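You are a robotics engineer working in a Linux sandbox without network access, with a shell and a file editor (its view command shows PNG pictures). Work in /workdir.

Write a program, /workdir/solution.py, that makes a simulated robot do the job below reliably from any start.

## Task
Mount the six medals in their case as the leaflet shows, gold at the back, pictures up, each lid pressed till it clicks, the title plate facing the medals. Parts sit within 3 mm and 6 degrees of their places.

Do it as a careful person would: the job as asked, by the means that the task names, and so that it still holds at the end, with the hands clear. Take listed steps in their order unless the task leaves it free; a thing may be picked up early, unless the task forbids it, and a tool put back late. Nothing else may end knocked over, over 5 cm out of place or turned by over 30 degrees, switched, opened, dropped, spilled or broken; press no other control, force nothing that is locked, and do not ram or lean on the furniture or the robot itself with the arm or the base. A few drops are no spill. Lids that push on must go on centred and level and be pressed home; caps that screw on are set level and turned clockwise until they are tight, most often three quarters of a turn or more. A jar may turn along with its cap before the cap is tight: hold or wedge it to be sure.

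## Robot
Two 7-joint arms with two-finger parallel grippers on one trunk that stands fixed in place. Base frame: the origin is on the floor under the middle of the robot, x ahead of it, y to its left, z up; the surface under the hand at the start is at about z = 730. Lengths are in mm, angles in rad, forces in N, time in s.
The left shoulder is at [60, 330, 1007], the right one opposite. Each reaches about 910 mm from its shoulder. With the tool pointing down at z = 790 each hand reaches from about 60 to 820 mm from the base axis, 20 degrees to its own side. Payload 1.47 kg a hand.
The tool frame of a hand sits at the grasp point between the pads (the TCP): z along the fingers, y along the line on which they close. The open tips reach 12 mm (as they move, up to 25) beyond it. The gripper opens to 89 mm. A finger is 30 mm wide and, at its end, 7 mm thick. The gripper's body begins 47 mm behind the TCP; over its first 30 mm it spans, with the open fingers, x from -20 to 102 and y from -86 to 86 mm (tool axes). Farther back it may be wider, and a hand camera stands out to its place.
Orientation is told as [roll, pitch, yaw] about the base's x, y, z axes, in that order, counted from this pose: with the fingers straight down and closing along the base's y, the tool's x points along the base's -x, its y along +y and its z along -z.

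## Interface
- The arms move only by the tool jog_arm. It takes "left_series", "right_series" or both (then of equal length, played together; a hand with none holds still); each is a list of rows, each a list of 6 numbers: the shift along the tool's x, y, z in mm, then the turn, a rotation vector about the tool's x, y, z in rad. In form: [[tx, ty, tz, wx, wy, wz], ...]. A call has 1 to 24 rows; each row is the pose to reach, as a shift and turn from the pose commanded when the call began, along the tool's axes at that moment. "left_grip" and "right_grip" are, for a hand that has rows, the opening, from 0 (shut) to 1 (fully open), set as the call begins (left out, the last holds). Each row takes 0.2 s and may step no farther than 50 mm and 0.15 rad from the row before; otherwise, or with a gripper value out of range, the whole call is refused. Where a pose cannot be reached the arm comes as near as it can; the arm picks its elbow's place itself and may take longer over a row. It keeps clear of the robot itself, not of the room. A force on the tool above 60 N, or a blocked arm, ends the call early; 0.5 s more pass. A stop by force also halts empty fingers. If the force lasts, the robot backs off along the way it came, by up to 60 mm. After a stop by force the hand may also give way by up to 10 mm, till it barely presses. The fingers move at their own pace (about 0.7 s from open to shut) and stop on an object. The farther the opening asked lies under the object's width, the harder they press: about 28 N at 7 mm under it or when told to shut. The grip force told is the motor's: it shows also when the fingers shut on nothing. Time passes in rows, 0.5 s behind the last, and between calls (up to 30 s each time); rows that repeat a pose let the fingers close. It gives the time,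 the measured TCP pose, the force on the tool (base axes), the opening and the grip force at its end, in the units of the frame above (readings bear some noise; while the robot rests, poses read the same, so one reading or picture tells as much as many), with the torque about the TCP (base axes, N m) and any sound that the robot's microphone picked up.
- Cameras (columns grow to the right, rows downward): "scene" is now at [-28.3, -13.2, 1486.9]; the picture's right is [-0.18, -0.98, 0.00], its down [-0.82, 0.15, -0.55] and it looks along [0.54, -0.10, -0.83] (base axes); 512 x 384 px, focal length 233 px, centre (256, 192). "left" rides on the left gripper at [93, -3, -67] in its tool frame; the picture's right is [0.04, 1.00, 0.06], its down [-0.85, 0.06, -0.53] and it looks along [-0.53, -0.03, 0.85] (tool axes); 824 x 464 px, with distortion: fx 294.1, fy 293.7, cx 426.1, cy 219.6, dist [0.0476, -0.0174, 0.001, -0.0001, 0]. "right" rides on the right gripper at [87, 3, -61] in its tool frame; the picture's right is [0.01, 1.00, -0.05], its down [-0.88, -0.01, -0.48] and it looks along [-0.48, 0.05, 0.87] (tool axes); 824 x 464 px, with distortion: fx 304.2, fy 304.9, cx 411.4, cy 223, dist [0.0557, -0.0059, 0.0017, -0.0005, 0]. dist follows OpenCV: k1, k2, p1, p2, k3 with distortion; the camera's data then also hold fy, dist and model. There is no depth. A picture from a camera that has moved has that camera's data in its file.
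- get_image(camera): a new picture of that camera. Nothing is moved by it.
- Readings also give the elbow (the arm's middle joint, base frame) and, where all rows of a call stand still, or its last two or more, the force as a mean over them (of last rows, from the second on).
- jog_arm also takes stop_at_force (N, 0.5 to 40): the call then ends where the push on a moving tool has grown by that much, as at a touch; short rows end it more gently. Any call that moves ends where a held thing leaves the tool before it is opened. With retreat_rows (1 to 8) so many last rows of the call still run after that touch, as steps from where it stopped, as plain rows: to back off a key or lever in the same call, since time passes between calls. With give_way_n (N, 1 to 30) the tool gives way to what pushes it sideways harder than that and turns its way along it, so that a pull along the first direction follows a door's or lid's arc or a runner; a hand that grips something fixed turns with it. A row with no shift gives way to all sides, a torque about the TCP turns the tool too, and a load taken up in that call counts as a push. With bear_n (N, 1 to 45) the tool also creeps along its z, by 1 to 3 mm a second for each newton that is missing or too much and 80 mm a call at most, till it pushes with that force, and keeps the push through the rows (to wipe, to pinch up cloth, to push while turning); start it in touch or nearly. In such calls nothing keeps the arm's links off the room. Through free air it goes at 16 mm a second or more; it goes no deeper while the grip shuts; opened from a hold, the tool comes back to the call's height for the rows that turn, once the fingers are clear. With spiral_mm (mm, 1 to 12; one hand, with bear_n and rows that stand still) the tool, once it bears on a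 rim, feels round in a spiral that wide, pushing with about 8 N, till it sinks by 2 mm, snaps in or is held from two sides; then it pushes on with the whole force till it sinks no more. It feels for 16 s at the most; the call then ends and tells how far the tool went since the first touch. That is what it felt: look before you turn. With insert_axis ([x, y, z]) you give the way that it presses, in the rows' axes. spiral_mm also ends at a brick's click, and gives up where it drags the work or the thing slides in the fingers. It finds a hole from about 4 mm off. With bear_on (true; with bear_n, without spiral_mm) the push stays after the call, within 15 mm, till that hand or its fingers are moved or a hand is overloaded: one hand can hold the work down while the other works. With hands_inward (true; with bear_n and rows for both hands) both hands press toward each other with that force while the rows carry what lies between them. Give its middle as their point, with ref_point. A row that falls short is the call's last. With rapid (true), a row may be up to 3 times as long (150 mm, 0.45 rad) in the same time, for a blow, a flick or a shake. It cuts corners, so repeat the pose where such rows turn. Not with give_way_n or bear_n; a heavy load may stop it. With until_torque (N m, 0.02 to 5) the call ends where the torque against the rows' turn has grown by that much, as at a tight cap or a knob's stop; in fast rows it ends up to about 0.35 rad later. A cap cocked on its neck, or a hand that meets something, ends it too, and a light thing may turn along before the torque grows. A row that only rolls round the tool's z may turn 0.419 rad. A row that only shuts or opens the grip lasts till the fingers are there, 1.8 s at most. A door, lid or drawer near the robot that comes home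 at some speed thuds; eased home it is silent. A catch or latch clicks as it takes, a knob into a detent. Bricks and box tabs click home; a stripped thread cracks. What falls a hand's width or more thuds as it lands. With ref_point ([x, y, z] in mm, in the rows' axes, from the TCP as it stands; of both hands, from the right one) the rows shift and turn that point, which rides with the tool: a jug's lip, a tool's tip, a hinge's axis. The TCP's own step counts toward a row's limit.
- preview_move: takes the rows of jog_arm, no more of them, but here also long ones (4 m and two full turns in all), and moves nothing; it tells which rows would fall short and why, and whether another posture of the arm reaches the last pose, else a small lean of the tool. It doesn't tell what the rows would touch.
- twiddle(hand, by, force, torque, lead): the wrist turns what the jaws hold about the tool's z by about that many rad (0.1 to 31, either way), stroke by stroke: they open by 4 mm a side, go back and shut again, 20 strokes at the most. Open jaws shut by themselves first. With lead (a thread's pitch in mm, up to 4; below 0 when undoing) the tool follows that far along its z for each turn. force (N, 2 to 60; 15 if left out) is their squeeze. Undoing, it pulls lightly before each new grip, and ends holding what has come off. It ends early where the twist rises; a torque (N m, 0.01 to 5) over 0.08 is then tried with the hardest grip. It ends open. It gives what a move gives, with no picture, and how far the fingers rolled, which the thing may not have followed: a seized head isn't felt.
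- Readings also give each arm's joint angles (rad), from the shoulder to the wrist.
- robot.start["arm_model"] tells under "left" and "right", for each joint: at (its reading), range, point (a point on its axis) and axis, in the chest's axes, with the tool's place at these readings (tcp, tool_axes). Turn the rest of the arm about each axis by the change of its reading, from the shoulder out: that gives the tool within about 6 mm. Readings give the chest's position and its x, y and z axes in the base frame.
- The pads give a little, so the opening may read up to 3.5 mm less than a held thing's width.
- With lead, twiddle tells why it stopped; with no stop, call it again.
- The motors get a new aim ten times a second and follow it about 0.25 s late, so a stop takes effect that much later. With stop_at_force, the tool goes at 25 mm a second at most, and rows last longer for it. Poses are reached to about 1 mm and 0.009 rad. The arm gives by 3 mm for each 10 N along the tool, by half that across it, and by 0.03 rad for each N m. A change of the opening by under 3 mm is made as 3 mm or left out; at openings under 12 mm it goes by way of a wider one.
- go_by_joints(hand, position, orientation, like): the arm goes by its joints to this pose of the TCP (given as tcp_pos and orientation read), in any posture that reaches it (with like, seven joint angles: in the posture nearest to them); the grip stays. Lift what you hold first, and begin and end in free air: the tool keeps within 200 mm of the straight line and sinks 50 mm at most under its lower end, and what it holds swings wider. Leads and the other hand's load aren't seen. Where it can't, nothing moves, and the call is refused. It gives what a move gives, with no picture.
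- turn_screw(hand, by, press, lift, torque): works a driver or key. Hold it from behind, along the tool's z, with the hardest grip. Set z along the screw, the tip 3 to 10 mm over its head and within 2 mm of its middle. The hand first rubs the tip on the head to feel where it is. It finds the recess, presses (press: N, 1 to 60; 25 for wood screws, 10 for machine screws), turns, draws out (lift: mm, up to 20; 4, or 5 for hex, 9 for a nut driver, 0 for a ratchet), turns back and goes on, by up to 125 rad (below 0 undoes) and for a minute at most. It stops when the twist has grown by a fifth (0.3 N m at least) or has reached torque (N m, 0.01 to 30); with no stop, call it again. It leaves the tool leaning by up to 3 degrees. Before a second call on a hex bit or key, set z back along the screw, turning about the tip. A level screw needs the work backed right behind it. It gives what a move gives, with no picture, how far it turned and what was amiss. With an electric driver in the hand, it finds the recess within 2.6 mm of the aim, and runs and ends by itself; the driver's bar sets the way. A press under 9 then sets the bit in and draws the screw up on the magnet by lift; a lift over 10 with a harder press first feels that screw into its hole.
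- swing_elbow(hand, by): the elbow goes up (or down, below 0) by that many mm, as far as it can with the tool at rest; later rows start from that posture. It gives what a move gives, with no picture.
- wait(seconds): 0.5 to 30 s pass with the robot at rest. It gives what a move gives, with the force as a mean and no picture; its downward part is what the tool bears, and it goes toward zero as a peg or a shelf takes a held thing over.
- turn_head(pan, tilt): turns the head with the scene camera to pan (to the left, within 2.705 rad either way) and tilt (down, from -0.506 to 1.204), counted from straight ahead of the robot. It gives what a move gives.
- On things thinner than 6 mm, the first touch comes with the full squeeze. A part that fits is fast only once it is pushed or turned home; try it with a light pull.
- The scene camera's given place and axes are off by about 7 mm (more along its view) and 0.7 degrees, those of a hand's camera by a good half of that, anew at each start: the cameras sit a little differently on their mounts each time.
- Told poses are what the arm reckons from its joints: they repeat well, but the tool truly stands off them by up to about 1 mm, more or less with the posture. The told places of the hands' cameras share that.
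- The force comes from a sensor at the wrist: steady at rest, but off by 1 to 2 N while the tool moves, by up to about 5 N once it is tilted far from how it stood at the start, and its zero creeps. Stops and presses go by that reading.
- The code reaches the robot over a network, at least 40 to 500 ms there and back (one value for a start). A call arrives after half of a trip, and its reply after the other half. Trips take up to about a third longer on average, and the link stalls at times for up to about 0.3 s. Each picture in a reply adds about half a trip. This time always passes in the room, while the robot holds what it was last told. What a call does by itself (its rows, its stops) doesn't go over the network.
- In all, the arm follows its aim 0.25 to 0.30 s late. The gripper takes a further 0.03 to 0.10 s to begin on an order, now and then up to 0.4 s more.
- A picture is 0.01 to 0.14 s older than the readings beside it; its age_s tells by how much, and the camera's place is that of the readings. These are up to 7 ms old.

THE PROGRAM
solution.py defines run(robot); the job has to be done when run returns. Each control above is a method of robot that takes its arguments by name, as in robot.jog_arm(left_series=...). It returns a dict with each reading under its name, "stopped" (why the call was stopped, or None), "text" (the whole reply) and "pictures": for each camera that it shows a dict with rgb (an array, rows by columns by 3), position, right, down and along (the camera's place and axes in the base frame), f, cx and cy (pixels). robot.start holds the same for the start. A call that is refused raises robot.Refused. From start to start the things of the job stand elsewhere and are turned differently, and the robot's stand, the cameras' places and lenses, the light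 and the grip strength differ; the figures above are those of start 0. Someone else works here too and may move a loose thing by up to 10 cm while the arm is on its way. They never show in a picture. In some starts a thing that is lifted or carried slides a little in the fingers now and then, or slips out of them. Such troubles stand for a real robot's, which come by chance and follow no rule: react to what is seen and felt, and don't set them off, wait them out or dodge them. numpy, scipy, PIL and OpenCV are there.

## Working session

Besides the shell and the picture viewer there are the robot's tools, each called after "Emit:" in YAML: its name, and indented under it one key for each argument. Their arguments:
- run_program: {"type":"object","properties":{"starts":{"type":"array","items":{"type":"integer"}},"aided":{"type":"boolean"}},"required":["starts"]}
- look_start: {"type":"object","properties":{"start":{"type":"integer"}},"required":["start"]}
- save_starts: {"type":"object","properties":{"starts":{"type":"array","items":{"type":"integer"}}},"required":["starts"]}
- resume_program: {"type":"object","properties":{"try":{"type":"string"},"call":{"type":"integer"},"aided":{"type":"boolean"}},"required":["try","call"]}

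Start 0 reads:
time: 0.0
left_tcp_pos: [387.3, 56.4, 1050.2]
left_orientation: [0.002, 0.0, 0.0]
left_force: [0.0, 0.0, 0.0]
left_torque: [0.0, 0.0, 0.0]
left_grip_width: 88.8
left_gripper_force: 0.1
left_joint angles: [0.654, -0.178, 0.038, 1.993, 0.007, 1.326, -2.45]
left_elbow: [58.0, 329.0, 1305.1]
right_tcp_pos: [384.8, -344.2, 1071.8]
right_orientation: [0.0, 0.0, -0.002]
right_force: [0.0, 0.0, 0.0]
right_torque: [0.0, 0.0, 0.0]
right_grip_width: 88.8
right_gripper_force: 0.0
right_joint angles: [1.283, -0.963, -0.794, 2.171, -0.634, 1.724, -2.496]
right_elbow: [33.8, -551.0, 1205.0]
chest position: [-0.0, 0.1, 1007.1]
chest axes: [[1.0, 0.0002, 0.0], [-0.0002, 1.0, 0.0], [0.0, 0.0, 1.0]]
head pan, tilt: [-0.176, 0.988]
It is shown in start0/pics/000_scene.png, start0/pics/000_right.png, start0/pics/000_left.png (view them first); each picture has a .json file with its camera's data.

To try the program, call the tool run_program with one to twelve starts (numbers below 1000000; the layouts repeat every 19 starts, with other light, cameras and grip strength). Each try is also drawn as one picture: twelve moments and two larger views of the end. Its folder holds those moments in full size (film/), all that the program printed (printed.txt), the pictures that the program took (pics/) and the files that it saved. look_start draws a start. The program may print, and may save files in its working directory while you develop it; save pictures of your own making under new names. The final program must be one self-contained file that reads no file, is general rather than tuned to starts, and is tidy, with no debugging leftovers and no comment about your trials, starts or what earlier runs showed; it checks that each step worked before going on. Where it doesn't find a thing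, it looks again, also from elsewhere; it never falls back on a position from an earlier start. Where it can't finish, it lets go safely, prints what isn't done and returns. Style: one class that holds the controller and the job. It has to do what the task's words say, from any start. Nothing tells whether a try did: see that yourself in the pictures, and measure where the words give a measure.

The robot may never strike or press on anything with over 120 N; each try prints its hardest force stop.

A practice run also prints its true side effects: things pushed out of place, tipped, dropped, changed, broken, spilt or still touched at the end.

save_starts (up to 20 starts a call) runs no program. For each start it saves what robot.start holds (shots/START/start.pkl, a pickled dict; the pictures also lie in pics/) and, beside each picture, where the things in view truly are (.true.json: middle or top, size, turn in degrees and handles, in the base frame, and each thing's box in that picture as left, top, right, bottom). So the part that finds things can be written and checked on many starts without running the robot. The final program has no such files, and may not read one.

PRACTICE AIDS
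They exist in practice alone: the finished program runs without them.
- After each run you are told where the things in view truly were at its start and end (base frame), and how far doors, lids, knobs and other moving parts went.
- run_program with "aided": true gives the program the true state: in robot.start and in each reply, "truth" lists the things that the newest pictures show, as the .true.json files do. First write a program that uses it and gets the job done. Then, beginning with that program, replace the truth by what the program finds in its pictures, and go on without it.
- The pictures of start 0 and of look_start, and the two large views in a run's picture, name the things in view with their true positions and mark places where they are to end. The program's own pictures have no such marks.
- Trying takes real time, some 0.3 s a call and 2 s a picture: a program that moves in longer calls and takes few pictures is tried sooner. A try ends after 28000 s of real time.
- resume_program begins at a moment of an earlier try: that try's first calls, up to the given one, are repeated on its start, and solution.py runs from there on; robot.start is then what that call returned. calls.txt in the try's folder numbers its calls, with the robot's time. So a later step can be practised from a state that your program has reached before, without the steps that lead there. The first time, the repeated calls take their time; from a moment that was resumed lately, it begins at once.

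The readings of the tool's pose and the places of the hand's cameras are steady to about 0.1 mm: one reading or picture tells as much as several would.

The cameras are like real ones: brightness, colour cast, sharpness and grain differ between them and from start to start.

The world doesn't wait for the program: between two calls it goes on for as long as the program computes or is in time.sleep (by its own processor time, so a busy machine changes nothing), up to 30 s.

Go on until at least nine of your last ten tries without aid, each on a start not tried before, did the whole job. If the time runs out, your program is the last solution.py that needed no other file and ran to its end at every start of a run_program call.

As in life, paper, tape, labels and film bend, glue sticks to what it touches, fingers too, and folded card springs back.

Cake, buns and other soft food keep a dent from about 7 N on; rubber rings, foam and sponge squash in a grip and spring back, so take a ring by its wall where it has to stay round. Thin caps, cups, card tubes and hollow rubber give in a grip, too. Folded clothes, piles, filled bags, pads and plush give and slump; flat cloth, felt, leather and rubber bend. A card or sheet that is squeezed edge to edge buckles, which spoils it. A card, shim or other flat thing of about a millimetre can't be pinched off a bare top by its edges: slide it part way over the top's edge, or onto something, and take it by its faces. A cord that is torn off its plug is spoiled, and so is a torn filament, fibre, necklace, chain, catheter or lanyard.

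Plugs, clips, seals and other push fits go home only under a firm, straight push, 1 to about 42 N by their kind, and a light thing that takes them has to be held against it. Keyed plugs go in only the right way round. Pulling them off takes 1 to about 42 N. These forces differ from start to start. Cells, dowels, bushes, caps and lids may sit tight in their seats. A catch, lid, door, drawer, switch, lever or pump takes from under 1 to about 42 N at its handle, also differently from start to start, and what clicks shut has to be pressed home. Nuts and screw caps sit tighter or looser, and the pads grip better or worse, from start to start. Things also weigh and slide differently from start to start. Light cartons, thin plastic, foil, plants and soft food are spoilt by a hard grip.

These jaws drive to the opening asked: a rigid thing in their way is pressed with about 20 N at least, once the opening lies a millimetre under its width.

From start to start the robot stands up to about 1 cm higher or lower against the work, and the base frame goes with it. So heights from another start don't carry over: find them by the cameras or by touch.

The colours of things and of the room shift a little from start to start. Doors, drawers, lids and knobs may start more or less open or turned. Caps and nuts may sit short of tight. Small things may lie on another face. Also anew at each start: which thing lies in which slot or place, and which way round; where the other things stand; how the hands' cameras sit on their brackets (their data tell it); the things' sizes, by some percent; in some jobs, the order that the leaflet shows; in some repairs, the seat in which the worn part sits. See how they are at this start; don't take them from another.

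```bash
cd /workdir && ls -laR . | head -50 && cat start0/pics/*.json; nproc; free -g; python3 -c "import cv2, scipy, numpy; print(cv2.__version__, scipy.__version__, numpy.__version__)"
```

```text
.:
total 16
drwxr-xr-x  4 agent agent 4096 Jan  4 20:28 .
drwxr-xr-x 22 root  root  4096 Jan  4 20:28 ..
drwxr-xr-x  2 agent agent 4096 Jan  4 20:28 pics
drwxr-xr-x  3 agent agent 4096 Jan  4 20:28 start0

./pics:
total 8
drwxr-xr-x 2 agent agent 4096 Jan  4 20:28 .
drwxr-xr-x 4 agent agent 4096 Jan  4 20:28 ..

./start0:
total 12
drwxr-xr-x 3 agent agent 4096 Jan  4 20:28 .
drwxr-xr-x 4 agent agent 4096 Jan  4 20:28 ..
drwxr-xr-x 2 agent agent 4096 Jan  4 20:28 pics

./start0/pics:
total 1272
drwxr-xr-x 2 agent agent   4096 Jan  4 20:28 .
drwxr-xr-x 3 agent agent   4096 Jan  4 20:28 ..
-rw-r--r-- 1 agent agent    275 Jan  1  1970 000_left.json
-rw-r--r-- 1 agent agent 515211 Jan  1  1970 000_left.png
-rw-r--r-- 1 agent agent    275 Jan  1  1970 000_right.json
-rw-r--r-- 1 agent agent 461926 Jan  1  1970 000_right.png
-rw-r--r-- 1 agent agent    197 Jan  1  1970 000_scene.json
-rw-r--r-- 1 agent agent 301648 Jan  1  1970 000_scene.png
{"position": [294.9, 52.4, 1117.1], "right": [-0.0373, 0.9979, -0.0537], "down": [0.8462, 0.0602, 0.5295], "along": [0.5315, -0.0257, -0.8467], "f": 294.1, "cx": 426.1, "cy": 219.6, "fy": 293.7, "dist": [0.0476, -0.0174, 0.001, -0.0001, 0], "model": "radial", "age_s": 0.021}{"position": [298.4, -341.2, 1134.1], "right": [-0.0094, 0.9987, 0.0493], "down": [0.875, -0.0157, 0.4839], "along": [0.4841, 0.0478, -0.8737], "f": 304.2, "cx": 411.4, "cy": 223.0, "fy": 304.9, "dist": [0.0557, -0.0059, 0.0017, -0.0005, 0], "model": "radial", "age_s": 0.04}{"position": [-28.3, -13.2, 1486.9], "right": [-0.1752, -0.9845, 0.0], "down": [-0.8219, 0.1463, -0.5505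], "along": [0.5419, -0.0964, -0.8349], "f": 233.1, "cx": 256.0, "cy": 192.0, "age_s": 0.028}2
               total        used        free      shared  buff/cache   available
Mem:               3           0           3           0           0           3
Swap:              0           0           0
4.12.0 1.16.1 2.3.5
```

View /workdir/start0/pics/000_scene.png

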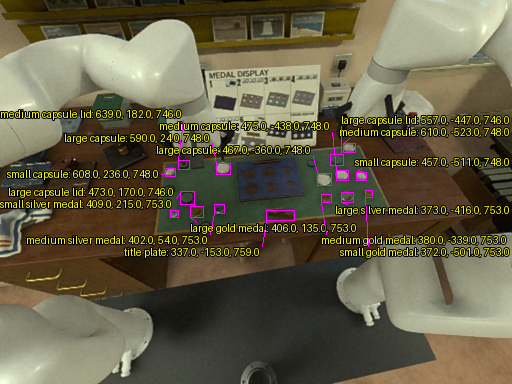

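View /workdir/start0/pics/000_right.png

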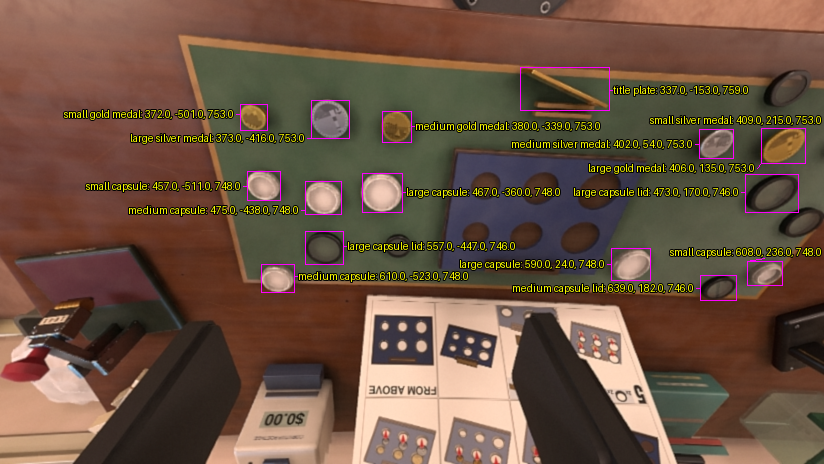

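View /workdir/start0/pics/000_left.png

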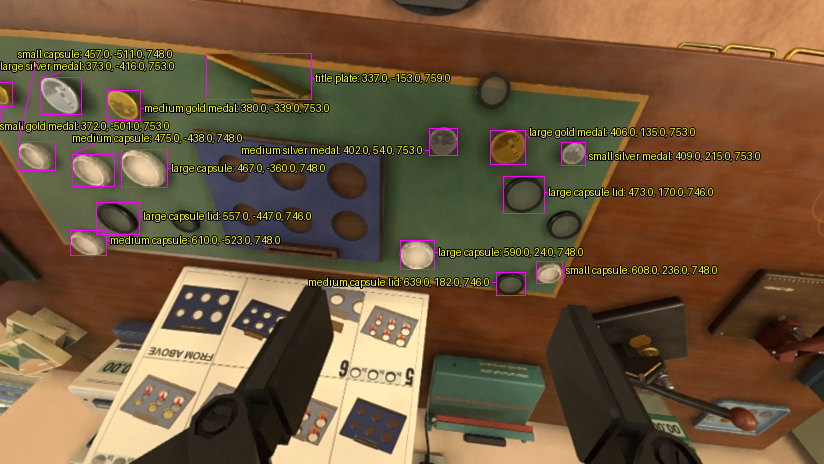

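Emit:
save_starts:
  starts: [0,1,2,3,4,5,6,7,8,9,10,11,12,13,14,15,16,17,18,19]

```text
shots/0: start.pkl, pics/000_scene.true.json, pics/000_right.true.json, pics/000_left.true.json
shots/1: start.pkl, pics/000_scene.true.json, pics/000_right.true.json, pics/000_left.true.json
shots/2: start.pkl, pics/000_scene.true.json, pics/000_right.true.json, pics/000_left.true.json
shots/3: start.pkl, pics/000_scene.true.json, pics/000_right.true.json, pics/000_left.true.json
shots/4: start.pkl, pics/000_scene.true.json, pics/000_right.true.json, pics/000_left.true.json
shots/5: start.pkl, pics/000_scene.true.json, pics/000_right.true.json, pics/000_left.true.json
shots/6: start.pkl, pics/000_scene.true.json, pics/000_right.true.json, pics/000_left.true.json
shots/7: start.pkl, pics/000_scene.true.json, pics/000_right.true.json, pics/000_left.true.json
shots/8: start.pkl, pics/000_scene.true.json, pics/000_right.true.json, pics/000_left.true.json
shots/9: start.pkl, pics/000_scene.true.json, pics/000_right.true.json, pics/000_left.true.json
shots/10: start.pkl, pics/000_scene.true.json, pics/000_right.true.json, pics/000_left.true.json
shots/11: start.pkl, pics/000_scene.true.json, pics/000_right.true.json, pics/000_left.true.json
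shots/12: start.pkl, pics/000_scene.true.json, pics/000_right.true.json, pics/000_left.true.json
shots/13: start.pkl, pics/000_scene.true.json, pics/000_right.true.json, pics/000_left.true.json
shots/14: start.pkl, pics/000_scene.true.json, pics/000_right.true.json, pics/000_left.true.json
shots/15: start.pkl, pics/000_scene.true.json, pics/000_right.true.json, pics/000_left.true.json
shots/16: start.pkl, pics/000_scene.true.json, pics/000_right.true.json, pics/000_left.true.json
shots/17: start.pkl, pics/000_scene.true.json, pics/000_right.true.json, pics/000_left.true.json
shots/18: start.pkl, pics/000_scene.true.json, pics/000_right.true.json, pics/000_left.true.json
shots/19: start.pkl, pics/000_scene.true.json, pics/000_right.true.json, pics/000_left.true.json
```

```bash
cd /workdir && ls -R shots | head -40
```

```text
shots:
0
1
10
11
12
13
14
15
16
17
18
19
2
3
4
5
6
7
8
9

shots/0:
pics
start.pkl

shots/0/pics:
000_left.json
000_left.png
000_left.true.json
000_right.json
000_right.png
000_right.true.json
000_scene.json
000_scene.png
000_scene.true.json

shots/1:
pics
start.pkl
```

```bash
cd /workdir && cat shots/0/pics/000_scene.true.json; echo; python3 -c "
import pickle
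d=pickle.load(open('shots/0/start.pkl','rb'))
for k,v in d.items():
    if k=='pictures':
        for c,p in v.items(): print(c,{a:(b if a!='rgb' else b.shape) for a,b in p.items()})
    else: print(k,':',v)
"
```

```text
{"time_s": 0.0, "things": [{"name": "large capsule", "centre": [467.0, -360.0, 748.0], "size": [53.0, 53.0, 12.0], "yaw": 175.0, "tilt": 0, "foot_top_z": [742.0, 754.0], "box": [317, 173, 331, 185]}, {"name": "large gold medal", "centre": [406.0, 135.0, 753.0], "size": [42.0, 42.0, 4.0], "yaw": -58.0, "tilt": 0, "foot_top_z": [751.0, 754.0], "box": [190, 206, 203, 217]}, {"name": "large capsule", "centre": [590.0, 24.0, 748.0], "size": [53.0, 53.0, 12.0], "yaw": 124.0, "tilt": 0, "foot_top_z": [742.0, 754.0], "box": [216, 163, 230, 174]}, {"name": "large silver medal", "centre": [373.0, -416.0, 753.0], "size": [42.0, 42.0, 4.0], "yaw": -72.0, "tilt": 0, "foot_top_z": [751.0, 754.0], "box": [341, 192, 353, 202]}, {"name": "medium capsule", "centre": [610.0, -523.0, 748.0], "size": [46.0, 46.0, 12.0], "yaw": -28.0, "tilt": 0, "foot_top_z": [742.0, 754.0], "box": [343, 143, 355, 152]}, {"name": "medium gold medal", "centre": [380.0, -339.0, 753.0], "size": [35.0, 35.0, 4.0], "yaw": 81.0, "tilt": 0, "foot_top_z": [751.0, 754.0], "box": [321, 194, 331, 202]}, {"name": "medium capsule", "centre": [475.0, -438.0, 748.0], "size": [46.0, 46.0, 12.0], "yaw": 34.0, "tilt": 0, "foot_top_z": [742.0, 754.0], "box": [336, 170, 348, 180]}, {"name": "medium silver medal", "centre": [402.0, 54.0, 753.0], "size": [35.0, 35.0, 4.0], "yaw": -79.0, "tilt": 0, "foot_top_z": [751.0, 754.0], "box": [214, 204, 224, 213]}, {"name": "small capsule", "centre": [608.0, 236.0, 748.0], "size": [38.0, 38.0, 12.0], "yaw": -68.0, "tilt": 0, "foot_top_z": [742.0, 754.0], "box": [165, 168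, 175, 176]}, {"name": "small gold medal", "centre": [372.0, -501.0, 753.0], "size": [27.0, 27.0, 4.0], "yaw": 63.0, "tilt": 0, "foot_top_z": [751.0, 754.0], "box": [365, 190, 372, 197]}, {"name": "small capsule", "centre": [457.0, -511.0, 748.0], "size": [38.0, 38.0, 12.0], "yaw": 78.0, "tilt": 0, "foot_top_z": [742.0, 754.0], "box": [356, 172, 366, 180]}, {"name": "small silver medal", "centre": [409.0, 215.0, 753.0], "size": [27.0, 27.0, 4.0], "yaw": 74.0, "tilt": 0, "foot_top_z": [751.0, 754.0], "box": [170, 210, 178, 217]}, {"name": "title plate", "centre": [337.0, -153.0, 759.0], "size": [96.0, 4.0, 35.0], "yaw": 69.0, "tilt": 0, "foot_top_z": [742.0, 777.0], "box": [266, 210, 294, 220]}, {"name": "large capsule lid", "centre": [557.0, -447.0, 746.0], "size": [53.0, 53.0, 8.0], "yaw": -101.0, "tilt": 0, "foot_top_z": [742.0, 750.0], "box": [330, 154, 343, 165]}, {"name": "large capsule lid", "centre": [473.0, 170.0, 746.0], "size": [53.0, 53.0, 8.0], "yaw": -120.0, "tilt": 0, "foot_top_z": [742.0, 750.0], "box": [180, 191, 194, 204]}, {"name": "medium capsule lid", "centre": [639.0, 182.0, 746.0], "size": [46.0, 46.0, 8.0], "yaw": 161.0, "tilt": 0, "foot_top_z": [742.0, 750.0], "box": [178, 160, 189, 169]}]}
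stopped : None
text : time: 0.0
left_tcp_pos: [387.3, 56.4, 1050.2]
left_orientation: [0.002, 0.0, 0.0]
left_force: [0.0, 0.0, 0.0]
left_torque: [0.0, 0.0, 0.0]
left_grip_width: 88.8
left_gripper_force: 0.1
left_joint angles: [0.654, -0.178, 0.038, 1.993, 0.007, 1.326, -2.45]
left_elbow: [58.0, 329.0, 1305.1]
right_tcp_pos: [384.8, -344.2, 1071.8]
right_orientation: [0.0, 0.0, -0.002]
right_force: [0.0, 0.0, 0.0]
right_torque: [0.0, 0.0, 0.0]
right_grip_width: 88.8
right_gripper_force: 0.0
right_joint angles: [1.283, -0.963, -0.794, 2.171, -0.634, 1.724, -2.496]
right_elbow: [33.8, -551.0, 1205.0]
chest position: [-0.0, 0.1, 1007.1]
chest axes: [[1.0, 0.0002, 0.0], [-0.0002, 1.0, 0.0], [0.0, 0.0, 1.0]]
head pan, tilt: [-0.176, 0.988]
time : 0.0
left_tcp_pos : [387.3, 56.4, 1050.2]
left_orientation : [0.002, 0.0, 0.0]
left_force : [0.0, 0.0, 0.0]
left_torque : [0.0, 0.0, 0.0]
left_grip_width : 88.8
left_gripper_force : 0.1
left_joint angles : [0.654, -0.178, 0.038, 1.993, 0.007, 1.326, -2.45]
left_elbow : [58.0, 329.0, 1305.1]
right_tcp_pos : [384.8, -344.2, 1071.8]
right_orientation : [0.0, 0.0, -0.002]
right_force : [0.0, 0.0, 0.0]
right_torque : [0.0, 0.0, 0.0]
right_grip_width : 88.8
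right_gripper_force : 0.0
right_joint angles : [1.283, -0.963, -0.794, 2.171, -0.634, 1.724, -2.496]
right_elbow : [33.8, -551.0, 1205.0]
chest position : [-0.0, 0.1, 1007.1]
chest axes : [[1.0, 0.0002, 0.0], [-0.0002, 1.0, 0.0], [0.0, 0.0, 1.0]]
head pan, tilt : [-0.176, 0.988]
scene {'position': array([ -28.3,  -13.2, 1486.9]), 'right': array([-0.1752, -0.9845,  0.    ]), 'down': array([-0.8219,  0.1463, -0.5505]), 'along': array([ 0.5419, -0.0964, -0.8349]), 'f': 233.1, 'cx': 256.0, 'cy': 192.0, 'age_s': 0.028, 'rgb': (384, 512, 3)}
right {'position': array([ 298.4, -341.2, 1134.1]), 'right': array([-0.0094,  0.9987,  0.0493]), 'down': array([ 0.875 , -0.0157,  0.4839]), 'along': array([ 0.4841,  0.0478, -0.8737]), 'f': 304.2, 'cx': 411.4, 'cy': 223.0, 'fy': 304.9, 'dist': array([ 0.0557, -0.0059,  0.0017, -0.0005,  0.    ]), 'model': 'radial', 'age_s': 0.04, 'rgb': (464, 824, 3)}
left {'position': array([ 294.9,   52.4, 1117.1]), 'right': array([-0.0373,  0.9979, -0.0537]), 'down': array([0.8462, 0.0602, 0.5295]), 'along': array([ 0.5315, -0.0257, -0.8467]), 'f': 294.1, 'cx': 426.1, 'cy': 219.6, 'fy': 293.7, 'dist': array([ 0.0476, -0.0174,  0.001 , -0.0001,  0.    ]), 'model': 'radial', 'age_s': 0.021, 'rgb': (464, 824, 3)}
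arm_model : {'left': {'at': [0.65363, -0.17855, 0.03927, 1.99386, 0.00663, 1.32715, -2.45131], 'range': [[-3.05433, 3.05433], [-2.02458, 2.05949], [-3.05433, 3.05433], [-0.05236, 3.15905], [-3.05433, 3.05433], [-1.65806, 3.10669], [-3.05433, 3.05433]], 'point': [[60.0, 330.0, 0.0], [60.0, 330.0, 0.0], [18.7, 361.6, 288.3], [58.4, 328.6, 297.7], [328.7, 104.6, 289.9], [328.7, 104.6, 289.9], [387.3, 56.3, 192.8]], 'axis': [[0.0, 0.0, -1.0], [0.6081, 0.7939, 0.0], [0.1409, -0.1079, -0.9841], [0.6382, 0.7698, 0.007], [-0.748, 0.6179, 0.2422], [0.637, 0.7709, 0.0005], [0.0005, -0.001, 1.0]], 'slides': [False, False, False, False, False, False, False], 'tcp': [387.2, 56.4, 43.0], 'tool_axes': [[-1.0, 0.0003, 0.0005], [0.0003, 1.0, 0.001], [-0.0005, 0.001, -1.0]]}, 'right': {'at': [1.28229, -0.96307, -0.79325, 2.17067, -0.63408, 1.72421, -2.49547], 'range': [[-3.05433, 3.05433], [-2.02458, 2.05949], [-3.05433, 3.05433], [-0.05236, 3.15905], [-3.05433, 3.05433], [-1.65806, 3.10669], [-3.05433, 3.05433]], 'point': [[60.0, -330.0, 0.0], [60.0, -330.0, 0.0], [-8.4, -560.6, 167.3], [33.4, -551.1, 197.6], [323.9, -390.0, 311.7], [323.9, -390.0, 311.7], [384.7, -344.4, 214.7]], 'axis': [[0.0, 0.0, 1.0], [-0.9587, 0.2844, 0.0], [-0.2335, -0.787, 0.5711], [-0.5568, 0.5897, 0.585], [0.7898, 0.594, 0.153], [-0.601, 0.7992, -0.0005], [0.0004, -0.0003, -1.0]], 'slides': [False, False, False, False, False, False, False], 'tcp': [384.7, -344.4, 64.9], 'tool_axes': [[-1.0, 0.0014, -0.0004], [0.0014, 1.0, -0.0003], [0.0004, -0.0003, -1.0]]}}
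```

View /workdir/shots/0/pics/000_right.png

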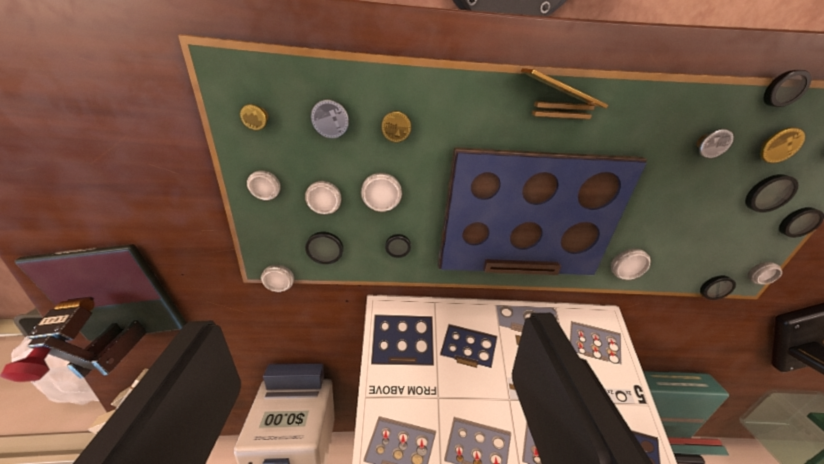

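```bash
cd /workdir && mkdir -p dev && cat > dev/truth.py <<'E'
import json,glob,pickle
def truth(s):
    out=[]
    for c in ('scene','left','right'):
        for t in json.load(open(f'/workdir/shots/{s}/pics/000_{c}.true.json'))['things']:
            k=t.get('centre') or t.get('top')
            if not any(o['name']==t['name'] and (o.get('centre') or o.get('top'))==k for o in out): out.append(t)
    return out
if __name__=='__main__':
    import sys
    for s in map(int,sys.argv[1:]):
        d=pickle.load(open(f'/workdir/shots/{s}/start.pkl','rb'))
        print('==',s,d['left_tcp_pos'],d['right_tcp_pos'],d['head pan, tilt'])
        for t in sorted(truth(s),key=lambda t:t['name']):
            print('  ',t['name'],t.get('centre'),t['size'],t['yaw'],t['tilt'],t['foot_top_z'],{k:v for k,v in t.items() if k not in('name','centre','size','yaw','tilt','foot_top_z','box')} or '')
E
python3 dev/truth.py 1 2 3
python3 - <<'E'
import sys; sys.path.insert(0,'dev')
from truth import truth
import pickle, numpy as np
for s in range(20):
    T=truth(s); d=pickle.load(open(f'/workdir/shots/{s}/start.pkl','rb'))
    P=np.array([t['centre'] for t in T])
    pl=[t for t in T if t['name']=='title plate']
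    print(s,len(T),P.min(0),P.max(0),sorted(set((t['size'][0],t['size'][2]) for t in T if 'medal' in t['name'])),[t['tilt'] for t in T if t['tilt']],pl and (pl[0]['centre'],pl[0]['yaw'],pl[0]['size']))
E
python3 - <<'E'
from PIL import Image
W=Image.new('RGB',(512*3,384*2))
for i in range(6): W.paste(Image.open(f'/workdir/shots/{i+1}/pics/000_scene.png'),(512*(i%3),384*(i//3)))
W.save('/workdir/dev/m.png')
E
```

```text
== 1 [398.2, 235.8, 1078.6] [434.8, -158.0, 1051.4] [0.044, 0.941]
   large capsule [546.0, 172.0, 748.0] [54.0, 54.0, 13.0] -21.0 0 [742.0, 754.0] 
   large capsule [364.0, 247.0, 744.0] [54.0, 54.0, 13.0] 159.0 18 [727.0, 760.0] 
   large capsule lid [626.0, -251.0, 746.0] [54.0, 54.0, 8.0] 97.0 0 [742.0, 750.0] 
   large capsule lid [499.0, -200.0, 746.0] [54.0, 54.0, 8.0] -62.0 0 [742.0, 750.0] 
   large gold medal [429.0, -294.0, 752.0] [43.0, 43.0, 4.0] -88.0 0 [750.0, 754.0] 
   large silver medal [449.0, 270.0, 752.0] [43.0, 43.0, 4.0] 87.0 0 [750.0, 754.0] 
   medium capsule [680.0, 236.0, 748.0] [46.0, 46.0, 13.0] -62.0 0 [742.0, 754.0] 
   medium capsule [385.0, 148.0, 748.0] [46.0, 46.0, 13.0] 149.0 0 [742.0, 754.0] 
   medium capsule lid [669.0, -335.0, 746.0] [46.0, 46.0, 8.0] -178.0 0 [742.0, 750.0] 
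   medium gold medal [435.0, -209.0, 752.0] [35.0, 35.0, 4.0] -92.0 0 [750.0, 754.0] 
   medium silver medal [453.0, 181.0, 752.0] [35.0, 35.0, 4.0] -76.0 0 [750.0, 754.0] 
   small capsule [528.0, 373.0, 748.0] [39.0, 39.0, 13.0] 155.0 0 [742.0, 754.0] 
   small capsule [517.0, -392.0, 748.0] [39.0, 39.0, 13.0] -46.0 0 [742.0, 754.0] 
   small gold medal [428.0, -374.0, 752.0] [27.0, 27.0, 4.0] 82.0 0 [750.0, 754.0] 
   small silver medal [452.0, 348.0, 752.0] [27.0, 27.0, 4.0] -90.0 0 [750.0, 754.0] 
   title plate [412.0, -10.0, 759.0] [97.0, 4.0, 35.0] 88.0 0 [742.0, 777.0] 
== 2 [377.5, 267.5, 1088.6] [520.4, -70.0, 1036.6] [0.115, 0.956]
   large capsule [518.0, 301.0, 744.0] [52.0, 52.0, 12.0] 46.0 0 [738.0, 750.0] 
   large capsule [628.0, 333.0, 744.0] [52.0, 52.0, 12.0] 50.0 0 [738.0, 750.0] 
   large capsule lid [611.0, -175.0, 742.0] [52.0, 52.0, 8.0] -5.0 0 [738.0, 746.0] 
   large capsule lid [483.0, -64.0, 742.0] [52.0, 52.0, 8.0] -21.0 0 [738.0, 746.0] 
   large gold medal [386.0, 371.0, 749.0] [41.0, 41.0, 4.0] -75.0 0 [747.0, 750.0] 
   large silver medal [420.0, -161.0, 749.0] [41.0, 41.0, 4.0] 59.0 0 [747.0, 750.0] 
   medium capsule [616.0, 523.0, 744.0] [44.0, 44.0, 12.0] -179.0 0 [738.0, 750.0] 
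   medium capsule [322.0, 438.0, 744.0] [44.0, 44.0, 12.0] -176.0 0 [738.0, 750.0] 
   medium capsule lid [617.0, -240.0, 742.0] [44.0, 44.0, 8.0] -127.0 0 [738.0, 746.0] 
   medium gold medal [393.0, 284.0, 749.0] [33.0, 33.0, 4.0] -114.0 0 [747.0, 750.0] 
   medium silver medal [422.0, -84.0, 749.0] [33.0, 33.0, 4.0] 71.0 0 [747.0, 750.0] 
   small capsule [509.0, -290.0, 744.0] [37.0, 37.0, 12.0] -108.0 0 [738.0, 750.0] 
   small capsule [646.0, -97.0, 744.0] [37.0, 37.0, 12.0] -5.0 0 [738.0, 750.0] 
   small gold medal [377.0, 445.0, 749.0] [26.0, 26.0, 4.0] 97.0 0 [747.0, 750.0] 
   small silver medal [433.0, -239.0, 749.0] [26.0, 26.0, 4.0] -93.0 0 [747.0, 750.0] 
   title plate [377.0, 101.0, 755.0] [93.0, 4.0, 33.0] 94.0 0 [738.0, 772.0] 
== 3 [464.2, 264.0, 983.7] [444.9, -128.5, 990.3] [-0.08, 0.958]
   large capsule [403.0, 164.0, 738.0] [52.0, 52.0, 12.0] 43.0 0 [732.0, 744.0] 
   large capsule [512.0, 386.0, 738.0] [52.0, 52.0, 12.0] 178.0 0 [732.0, 744.0] 
   large capsule lid [635.0, -275.0, 735.0] [52.0, 52.0, 8.0] -129.0 0 [732.0, 739.0] 
   large capsule lid [522.0, -182.0, 735.0] [52.0, 52.0, 8.0] -81.0 0 [732.0, 739.0] 
   large gold medal [457.0, 284.0, 742.0] [41.0, 41.0, 4.0] -126.0 0 [740.0, 744.0] 
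   large silver medal [441.0, -244.0, 742.0] [41.0, 41.0, 4.0] 124.0 0 [740.0, 744.0] 
   medium capsule [411.0, 356.0, 738.0] [45.0, 45.0, 12.0] -58.0 0 [732.0, 744.0] 
   medium capsule [488.0, -339.0, 738.0] [45.0, 45.0, 12.0] -105.0 0 [732.0, 744.0] 
   medium capsule lid [636.0, -344.0, 735.0] [45.0, 45.0, 8.0] 177.0 0 [732.0, 739.0] 
   medium gold medal [448.0, -174.0, 742.0] [34.0, 34.0, 4.0] 80.0 0 [740.0, 744.0] 
   medium silver medal [453.0, 204.0, 742.0] [34.0, 34.0, 4.0] -75.0 0 [740.0, 744.0] 
   small capsule [451.0, -389.0, 738.0] [37.0, 37.0, 12.0] 36.0 0 [732.0, 744.0] 
   small capsule [649.0, 396.0, 738.0] [37.0, 37.0, 12.0] 38.0 0 [732.0, 744.0] 
   small gold medal [460.0, 366.0, 742.0] [26.0, 26.0, 4.0] -87.0 0 [740.0, 744.0] 
   small silver medal [441.0, -330.0, 742.0] [26.0, 26.0, 4.0] -65.0 0 [740.0, 744.0] 
   title plate [407.0, 41.0, 748.0] [94.0, 4.0, 34.0] 83.0 0 [732.0, 765.0] 
0 16 [ 337. -523.  746.] [639. 236. 759.] [(27.0, 4.0), (35.0, 4.0), (42.0, 4.0)] [] ([337.0, -153.0, 759.0], 69.0, [96.0, 4.0, 35.0])
1 16 [ 364. -392.  744.] [680. 373. 759.] [(27.0, 4.0), (35.0, 4.0), (43.0, 4.0)] [18] ([412.0, -10.0, 759.0], 88.0, [97.0, 4.0, 35.0])
2 16 [ 322. -290.  742.] [646. 523. 755.] [(26.0, 4.0), (33.0, 4.0), (41.0, 4.0)] [] ([377.0, 101.0, 755.0], 94.0, [93.0, 4.0, 33.0])
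3 16 [ 403. -389.  735.] [649. 396. 748.] [(26.0, 4.0), (34.0, 4.0), (41.0, 4.0)] [] ([407.0, 41.0, 748.0], 83.0, [94.0, 4.0, 34.0])
4 16 [ 461. -252.  751.] [762. 496. 764.] [(27.0, 4.0), (35.0, 4.0), (43.0, 4.0)] [] ([516.0, 105.0, 764.0], 89.0, [97.0, 4.0, 35.0])
5 16 [ 409. -377.  738.] [703. 367. 751.] [(26.0, 4.0), (34.0, 4.0), (41.0, 4.0)] [] ([452.0, -21.0, 751.0], 88.0, [94.0, 4.0, 34.0])
6 16 [ 437. -341.  751.] [772. 353. 767.] [(26.0, 4.0), (34.0, 4.0), (41.0, 4.0)] [16] ([462.0, 27.0, 767.0], 93.0, [93.0, 4.0, 34.0])
7 16 [ 376. -360.  748.] [644. 356. 762.] [(27.0, 4.0), (35.0, 4.0), (43.0, 4.0)] [] ([397.0, 7.0, 762.0], 85.0, [97.0, 4.0, 35.0])
8 16 [ 512. -482.  744.] [816. 264. 757.] [(26.0, 4.0), (34.0, 4.0), (41.0, 4.0)] [] ([534.0, -80.0, 757.0], 85.0, [93.0, 4.0, 34.0])
9 16 [ 484. -440.  751.] [857. 363. 765.] [(27.0, 4.0), (35.0, 4.0), (43.0, 4.0)] [] ([564.0, -34.0, 765.0], 101.0, [98.0, 4.0, 35.0])
10 16 [ 471. -341.  740.] [775. 462. 753.] [(26.0, 4.0), (34.0, 4.0), (41.0, 4.0)] [] ([485.0, 76.0, 753.0], 72.0, [93.0, 4.0, 34.0])
11 16 [ 450. -375.  740.] [790. 364. 754.] [(28.0, 4.0), (36.0, 4.0), (44.0, 4.0)] [22] ([485.0, -18.0, 754.0], 91.0, [100.0, 4.0, 36.0])
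12 16 [ 341. -282.  752.] [673. 467. 765.] [(27.0, 4.0), (35.0, 4.0), (42.0, 4.0)] [] ([393.0, 75.0, 765.0], 93.0, [97.0, 4.0, 35.0])
13 16 [ 466. -510.  739.] [798. 236. 754.] [(26.0, 4.0), (34.0, 4.0), (42.0, 4.0)] [19] ([470.0, -124.0, 754.0], 102.0, [94.0, 4.0, 34.0])
14 16 [ 447. -369.  752.] [845. 390. 767.] [(27.0, 4.0), (35.0, 4.0), (42.0, 4.0)] [21] ([511.0, -29.0, 767.0], 106.0, [96.0, 4.0, 35.0])
15 16 [ 373. -260.  746.] [696. 502. 760.] [(26.0, 4.0), (34.0, 4.0), (42.0, 4.0)] [25] ([429.0, 94.0, 760.0], 93.0, [94.0, 4.0, 34.0])
16 16 [ 495. -468.  742.] [747. 251. 754.] [(26.0, 4.0), (33.0, 4.0), (41.0, 4.0)] [36] ([527.0, -96.0, 754.0], 88.0, [92.0, 4.0, 33.0])
17 16 [ 399. -401.  749.] [717. 338. 765.] [(27.0, 4.0), (35.0, 4.0), (42.0, 4.0)] [19] ([431.0, -41.0, 765.0], 75.0, [96.0, 4.0, 35.0])
18 16 [ 380. -366.  734.] [707. 374. 756.] [(26.0, 4.0), (34.0, 4.0), (41.0, 4.0)] [] ([442.0, -15.0, 756.0], 90.0, [94.0, 4.0, 34.0])
19 16 [ 337. -523.  746.] [639. 236. 759.] [(27.0, 4.0), (35.0, 4.0), (42.0, 4.0)] [] ([337.0, -153.0, 759.0], 69.0, [96.0, 4.0, 35.0])
```

View /workdir/dev/m.png

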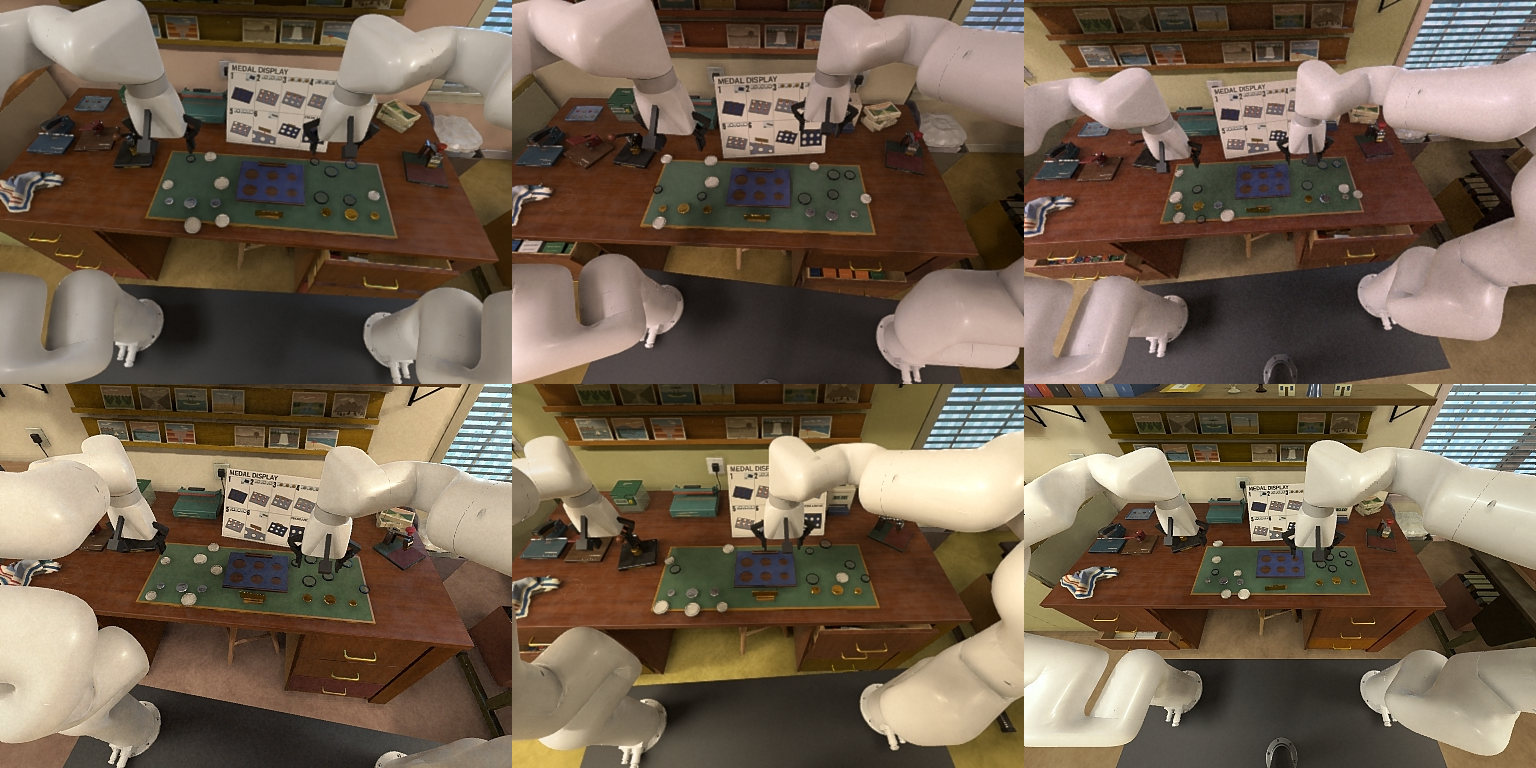

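```bash
cd /workdir && python3 - <<'E'
from PIL import Image
W=Image.new('RGB',(824*2,464*3))
for i,s in enumerate((1,16,18)):
    W.paste(Image.open(f'/workdir/shots/{s}/pics/000_left.png').rotate(180),(0,464*i))
    W.paste(Image.open(f'/workdir/shots/{s}/pics/000_right.png').rotate(180),(824,464*i))
W.save('/workdir/dev/m.png')
import sys; sys.path.insert(0,'dev')
from truth import truth
import numpy as np
for s in range(19):
    T=truth(s)
    z=np.median([t['foot_top_z'][0] for t in T if 'capsule' in t['name']])
    for t in T:
        if 'medal' not in t['name'] and (t['tilt'] or abs(t['foot_top_z'][0]-z)>1): print(s,z,t)
E
```

```text
1 742.0 {'name': 'large capsule', 'centre': [364.0, 247.0, 744.0], 'size': [54.0, 54.0, 13.0], 'yaw': 159.0, 'tilt': 18, 'foot_top_z': [727.0, 760.0], 'box': [185, 217, 201, 233]}
6 750.0 {'name': 'large capsule', 'centre': [772.0, 353.0, 751.0], 'size': [52.0, 52.0, 12.0], 'yaw': 132.0, 'tilt': 16, 'foot_top_z': [735.0, 767.0], 'box': [189, 157, 199, 163]}
11 737.0 {'name': 'large capsule', 'centre': [450.0, 162.0, 740.0], 'size': [55.0, 55.0, 13.0], 'yaw': 12.0, 'tilt': 22, 'foot_top_z': [722.0, 758.0], 'box': [199, 210, 213, 224]}
13 737.0 {'name': 'medium capsule', 'centre': [798.0, 229.0, 739.0], 'size': [45.0, 45.0, 12.0], 'yaw': -92.0, 'tilt': 19, 'foot_top_z': [726.0, 752.0]}
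14 750.0 {'name': 'medium capsule', 'centre': [447.0, 172.0, 752.0], 'size': [46.0, 46.0, 13.0], 'yaw': -74.0, 'tilt': 21, 'foot_top_z': [737.0, 767.0], 'box': [191, 249, 203, 261]}
15 743.0 {'name': 'medium capsule', 'centre': [373.0, 304.0, 746.0], 'size': [45.0, 45.0, 12.0], 'yaw': -49.0, 'tilt': 25, 'foot_top_z': [727.0, 765.0], 'box': [185, 212, 197, 223]}
16 738.0 {'name': 'small capsule', 'centre': [495.0, 251.0, 742.0], 'size': [37.0, 37.0, 12.0], 'yaw': 73.0, 'tilt': 36, 'foot_top_z': [723.0, 760.0], 'box': [163, 197, 174, 208]}
17 747.0 {'name': 'medium capsule', 'centre': [399.0, 338.0, 749.0], 'size': [46.0, 46.0, 13.0], 'yaw': 42.0, 'tilt': 19, 'foot_top_z': [732.0, 765.0], 'box': [150, 222, 165, 236]}
18 740.0 {'name': 'small capsule', 'centre': [380.0, 374.0, 734.0], 'size': [37.0, 37.0, 12.0], 'yaw': 53.0, 'tilt': 0, 'foot_top_z': [728.0, 741.0], 'box': [154, 230, 165, 240]}
```

View /workdir/dev/m.png

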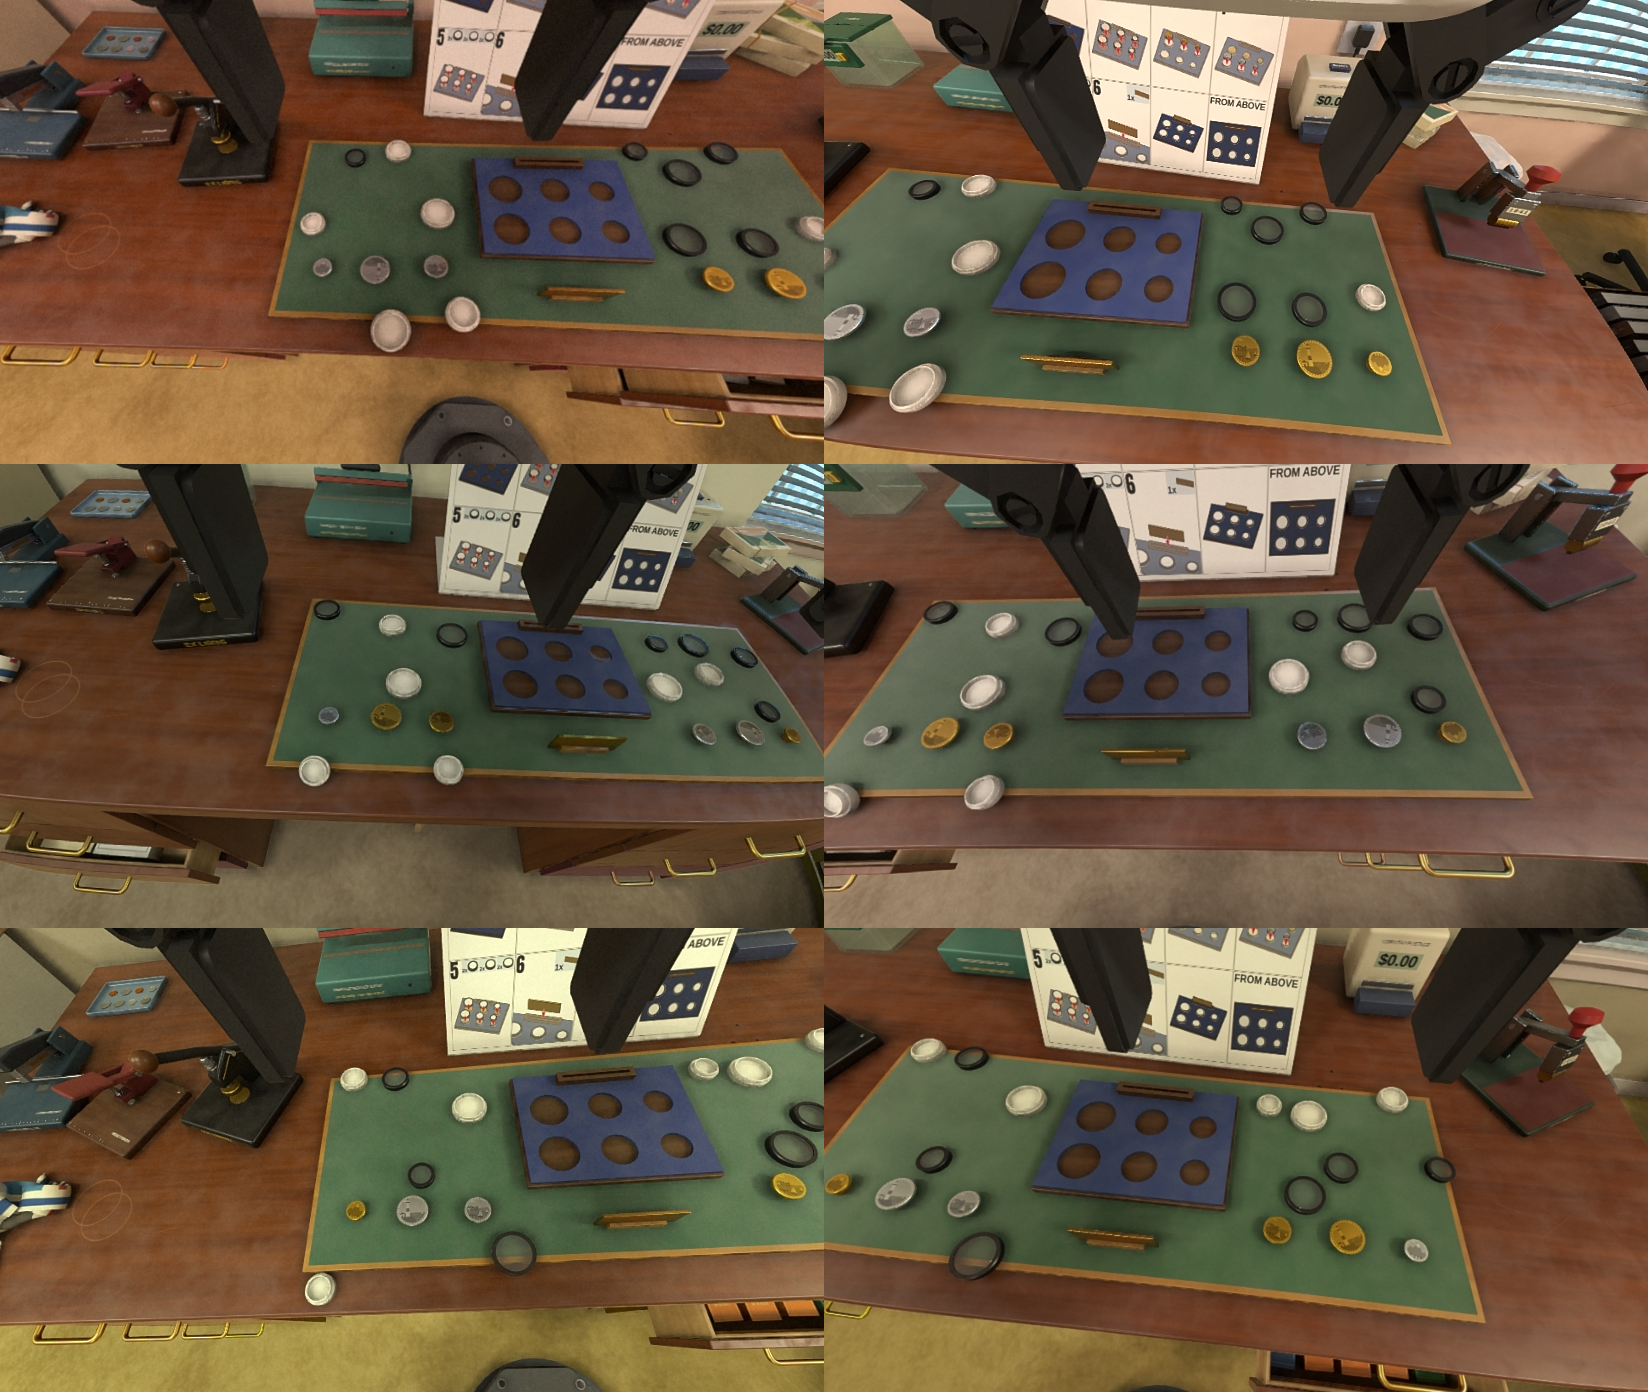

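```bash
cd /workdir && cat > dev/base.py <<'E'
import numpy as np, cv2, pickle, json
from scipy.spatial.transform import Rotation as Rot
R0=np.diag([-1.,1.,-1.])
def ori(yaw=0.,pitch=0.,roll=0.):
    return Rot.from_euler('xyz',[roll,pitch,yaw]).as_matrix()@R0
class B:
    def __init__(s,robot):
        s.r=robot; s.last=robot.start; s.n=0
        s.cmd={h:s.pose(h) for h in('left','right')}
        s.cam={}
        for h in s.cmd:
            if h in robot.start['pictures']:
                s.setcam(h,robot.start['pictures'][h])
    def setcam(s,h,p):
        P,R=s.pose(h)
        s.cam[h]=(R.T@(p['position']-P),R.T@np.array([p['right'],p['down'],p['along']]).T)
    def pose(s,h):
        return np.array(s.last[h+'_tcp_pos'],float),Rot.from_euler('xyz',s.last[h+'_orientation']).as_matrix()@R0
    def move(s,h,P,R=None,step=40,grip=None,hold=0,**kw):
        P=np.array(P,float)
        while True:
            P0,Rc=s.cmd[h]
            if R is None: R=Rc
            d=Rc.T@(P-P0); w=Rot.from_matrix(Rc.T@R).as_rotvec()
            n=int(max(1,np.ceil(np.linalg.norm(d)/step),np.ceil(np.linalg.norm(w)/0.14)))
            m=min(n,24-hold)
            rows=[list(map(float,np.r_[d,w]*(i+1)/n)) for i in range(m)]
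            if m==n: rows+= [rows[-1]]*hold
            a={h+'_series':rows}; 
            if grip is not None: a[h+'_grip']=float(np.clip(grip/88.8,0,1))
            s.last=s.r.jog_arm(**a,**kw)
            if s.last['stopped'] or 'bear_n' in kw:
                s.cmd[h]=s.pose(h); print('stopped',s.last['stopped']); return s.last
            s.cmd[h]=(P0+Rc@d*m/n,Rc@Rot.from_rotvec(w*m/n).as_matrix())
            if m==n: return s.last
    def snap(s,h,name):
        s.last=s.r.get_image(camera=h)
        p=dict(s.last['pictures'][h]); 
        if h!='scene': p['pose']=s.pose(h); p['width']=s.last[h+'_grip_width']
        p['truth']=s.last.get('truth')
        pickle.dump(p,open(f'{name}.pkl','wb'))
        return p
    def look(s,h,T,dist,R,name):
        c,A=s.cam[h]
        C=np.array(T)-R@A[:,2]*dist
        s.move(h,C-R@c,R)
        print(name,'cmd',np.round(s.cmd[h][0],1),'meas',s.pose(h)[0],s.last[h+'_orientation'],s.last[h+'_joint angles'],s.last['time'])
        return s.snap(h,name)
    def st(s,h,tag=''):
        L=s.last; print(tag,'t',L['time'],'cmd',np.round(s.cmd[h][0],1),'pos',L[h+'_tcp_pos'],L[h+'_orientation'],'F',L[h+'_force'],'T',L[h+'_torque'],'w',L[h+'_grip_width'],L[h+'_gripper_force'],L['stopped'],L.get('sound'))
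E
cat dev/base.py > solution.py; cat >> solution.py <<'E'
def run(robot):
    b=B(robot)
    for t in robot.start['truth']: print(t)
    h='right'
    b.move('left',[350,300,1050],ori())
    print(b.last['text']); print(b.last.keys(), b.last['pictures'].keys())
    b.look(h,[720,-230,850],300,ori(-0.15,-0.5),'leaf0')
    print(b.last['text'])
    b.look(h,[720,-160,880],210,ori(-0.15,-0.6),'leaf1')
    b.look(h,[700,-290,880],210,ori(-0.15,-0.6),'leaf2')
    b.look(h,[690,-160,800],210,ori(-0.15,-0.4),'leaf3')
    b.look(h,[670,-290,800],210,ori(-0.15,-0.4),'leaf4')
    b.look(h,[500,-170,750],220,ori(0,0),'case')
    b.look(h,[540,-170,750],150,ori(0,0),'case2')
    b.look(h,[337,-153,759],160,ori(0,0),'plate')
    b.look(h,[337,-153,759],160,ori(0,-0.4),'plate2')
    b.look(h,[337,-153,759],160,ori(1.3,0),'plate3')
    b.look(h,[373,-416,753],140,ori(0,0),'medal')
    b.look(h,[373,-416,753],140,ori(0,-0.6),'medal2')
    b.look(h,[467,-360,750],130,ori(0,0),'caps')
    b.look(h,[557,-447,746],130,ori(0,0),'lid')
    b.look(h,[557,-447,746],130,ori(0,-0.6),'lid2')
    b.move(h,[350,-400,1050],ori())
    b.snap('scene','scene')
E
```

```text
(no output)
```

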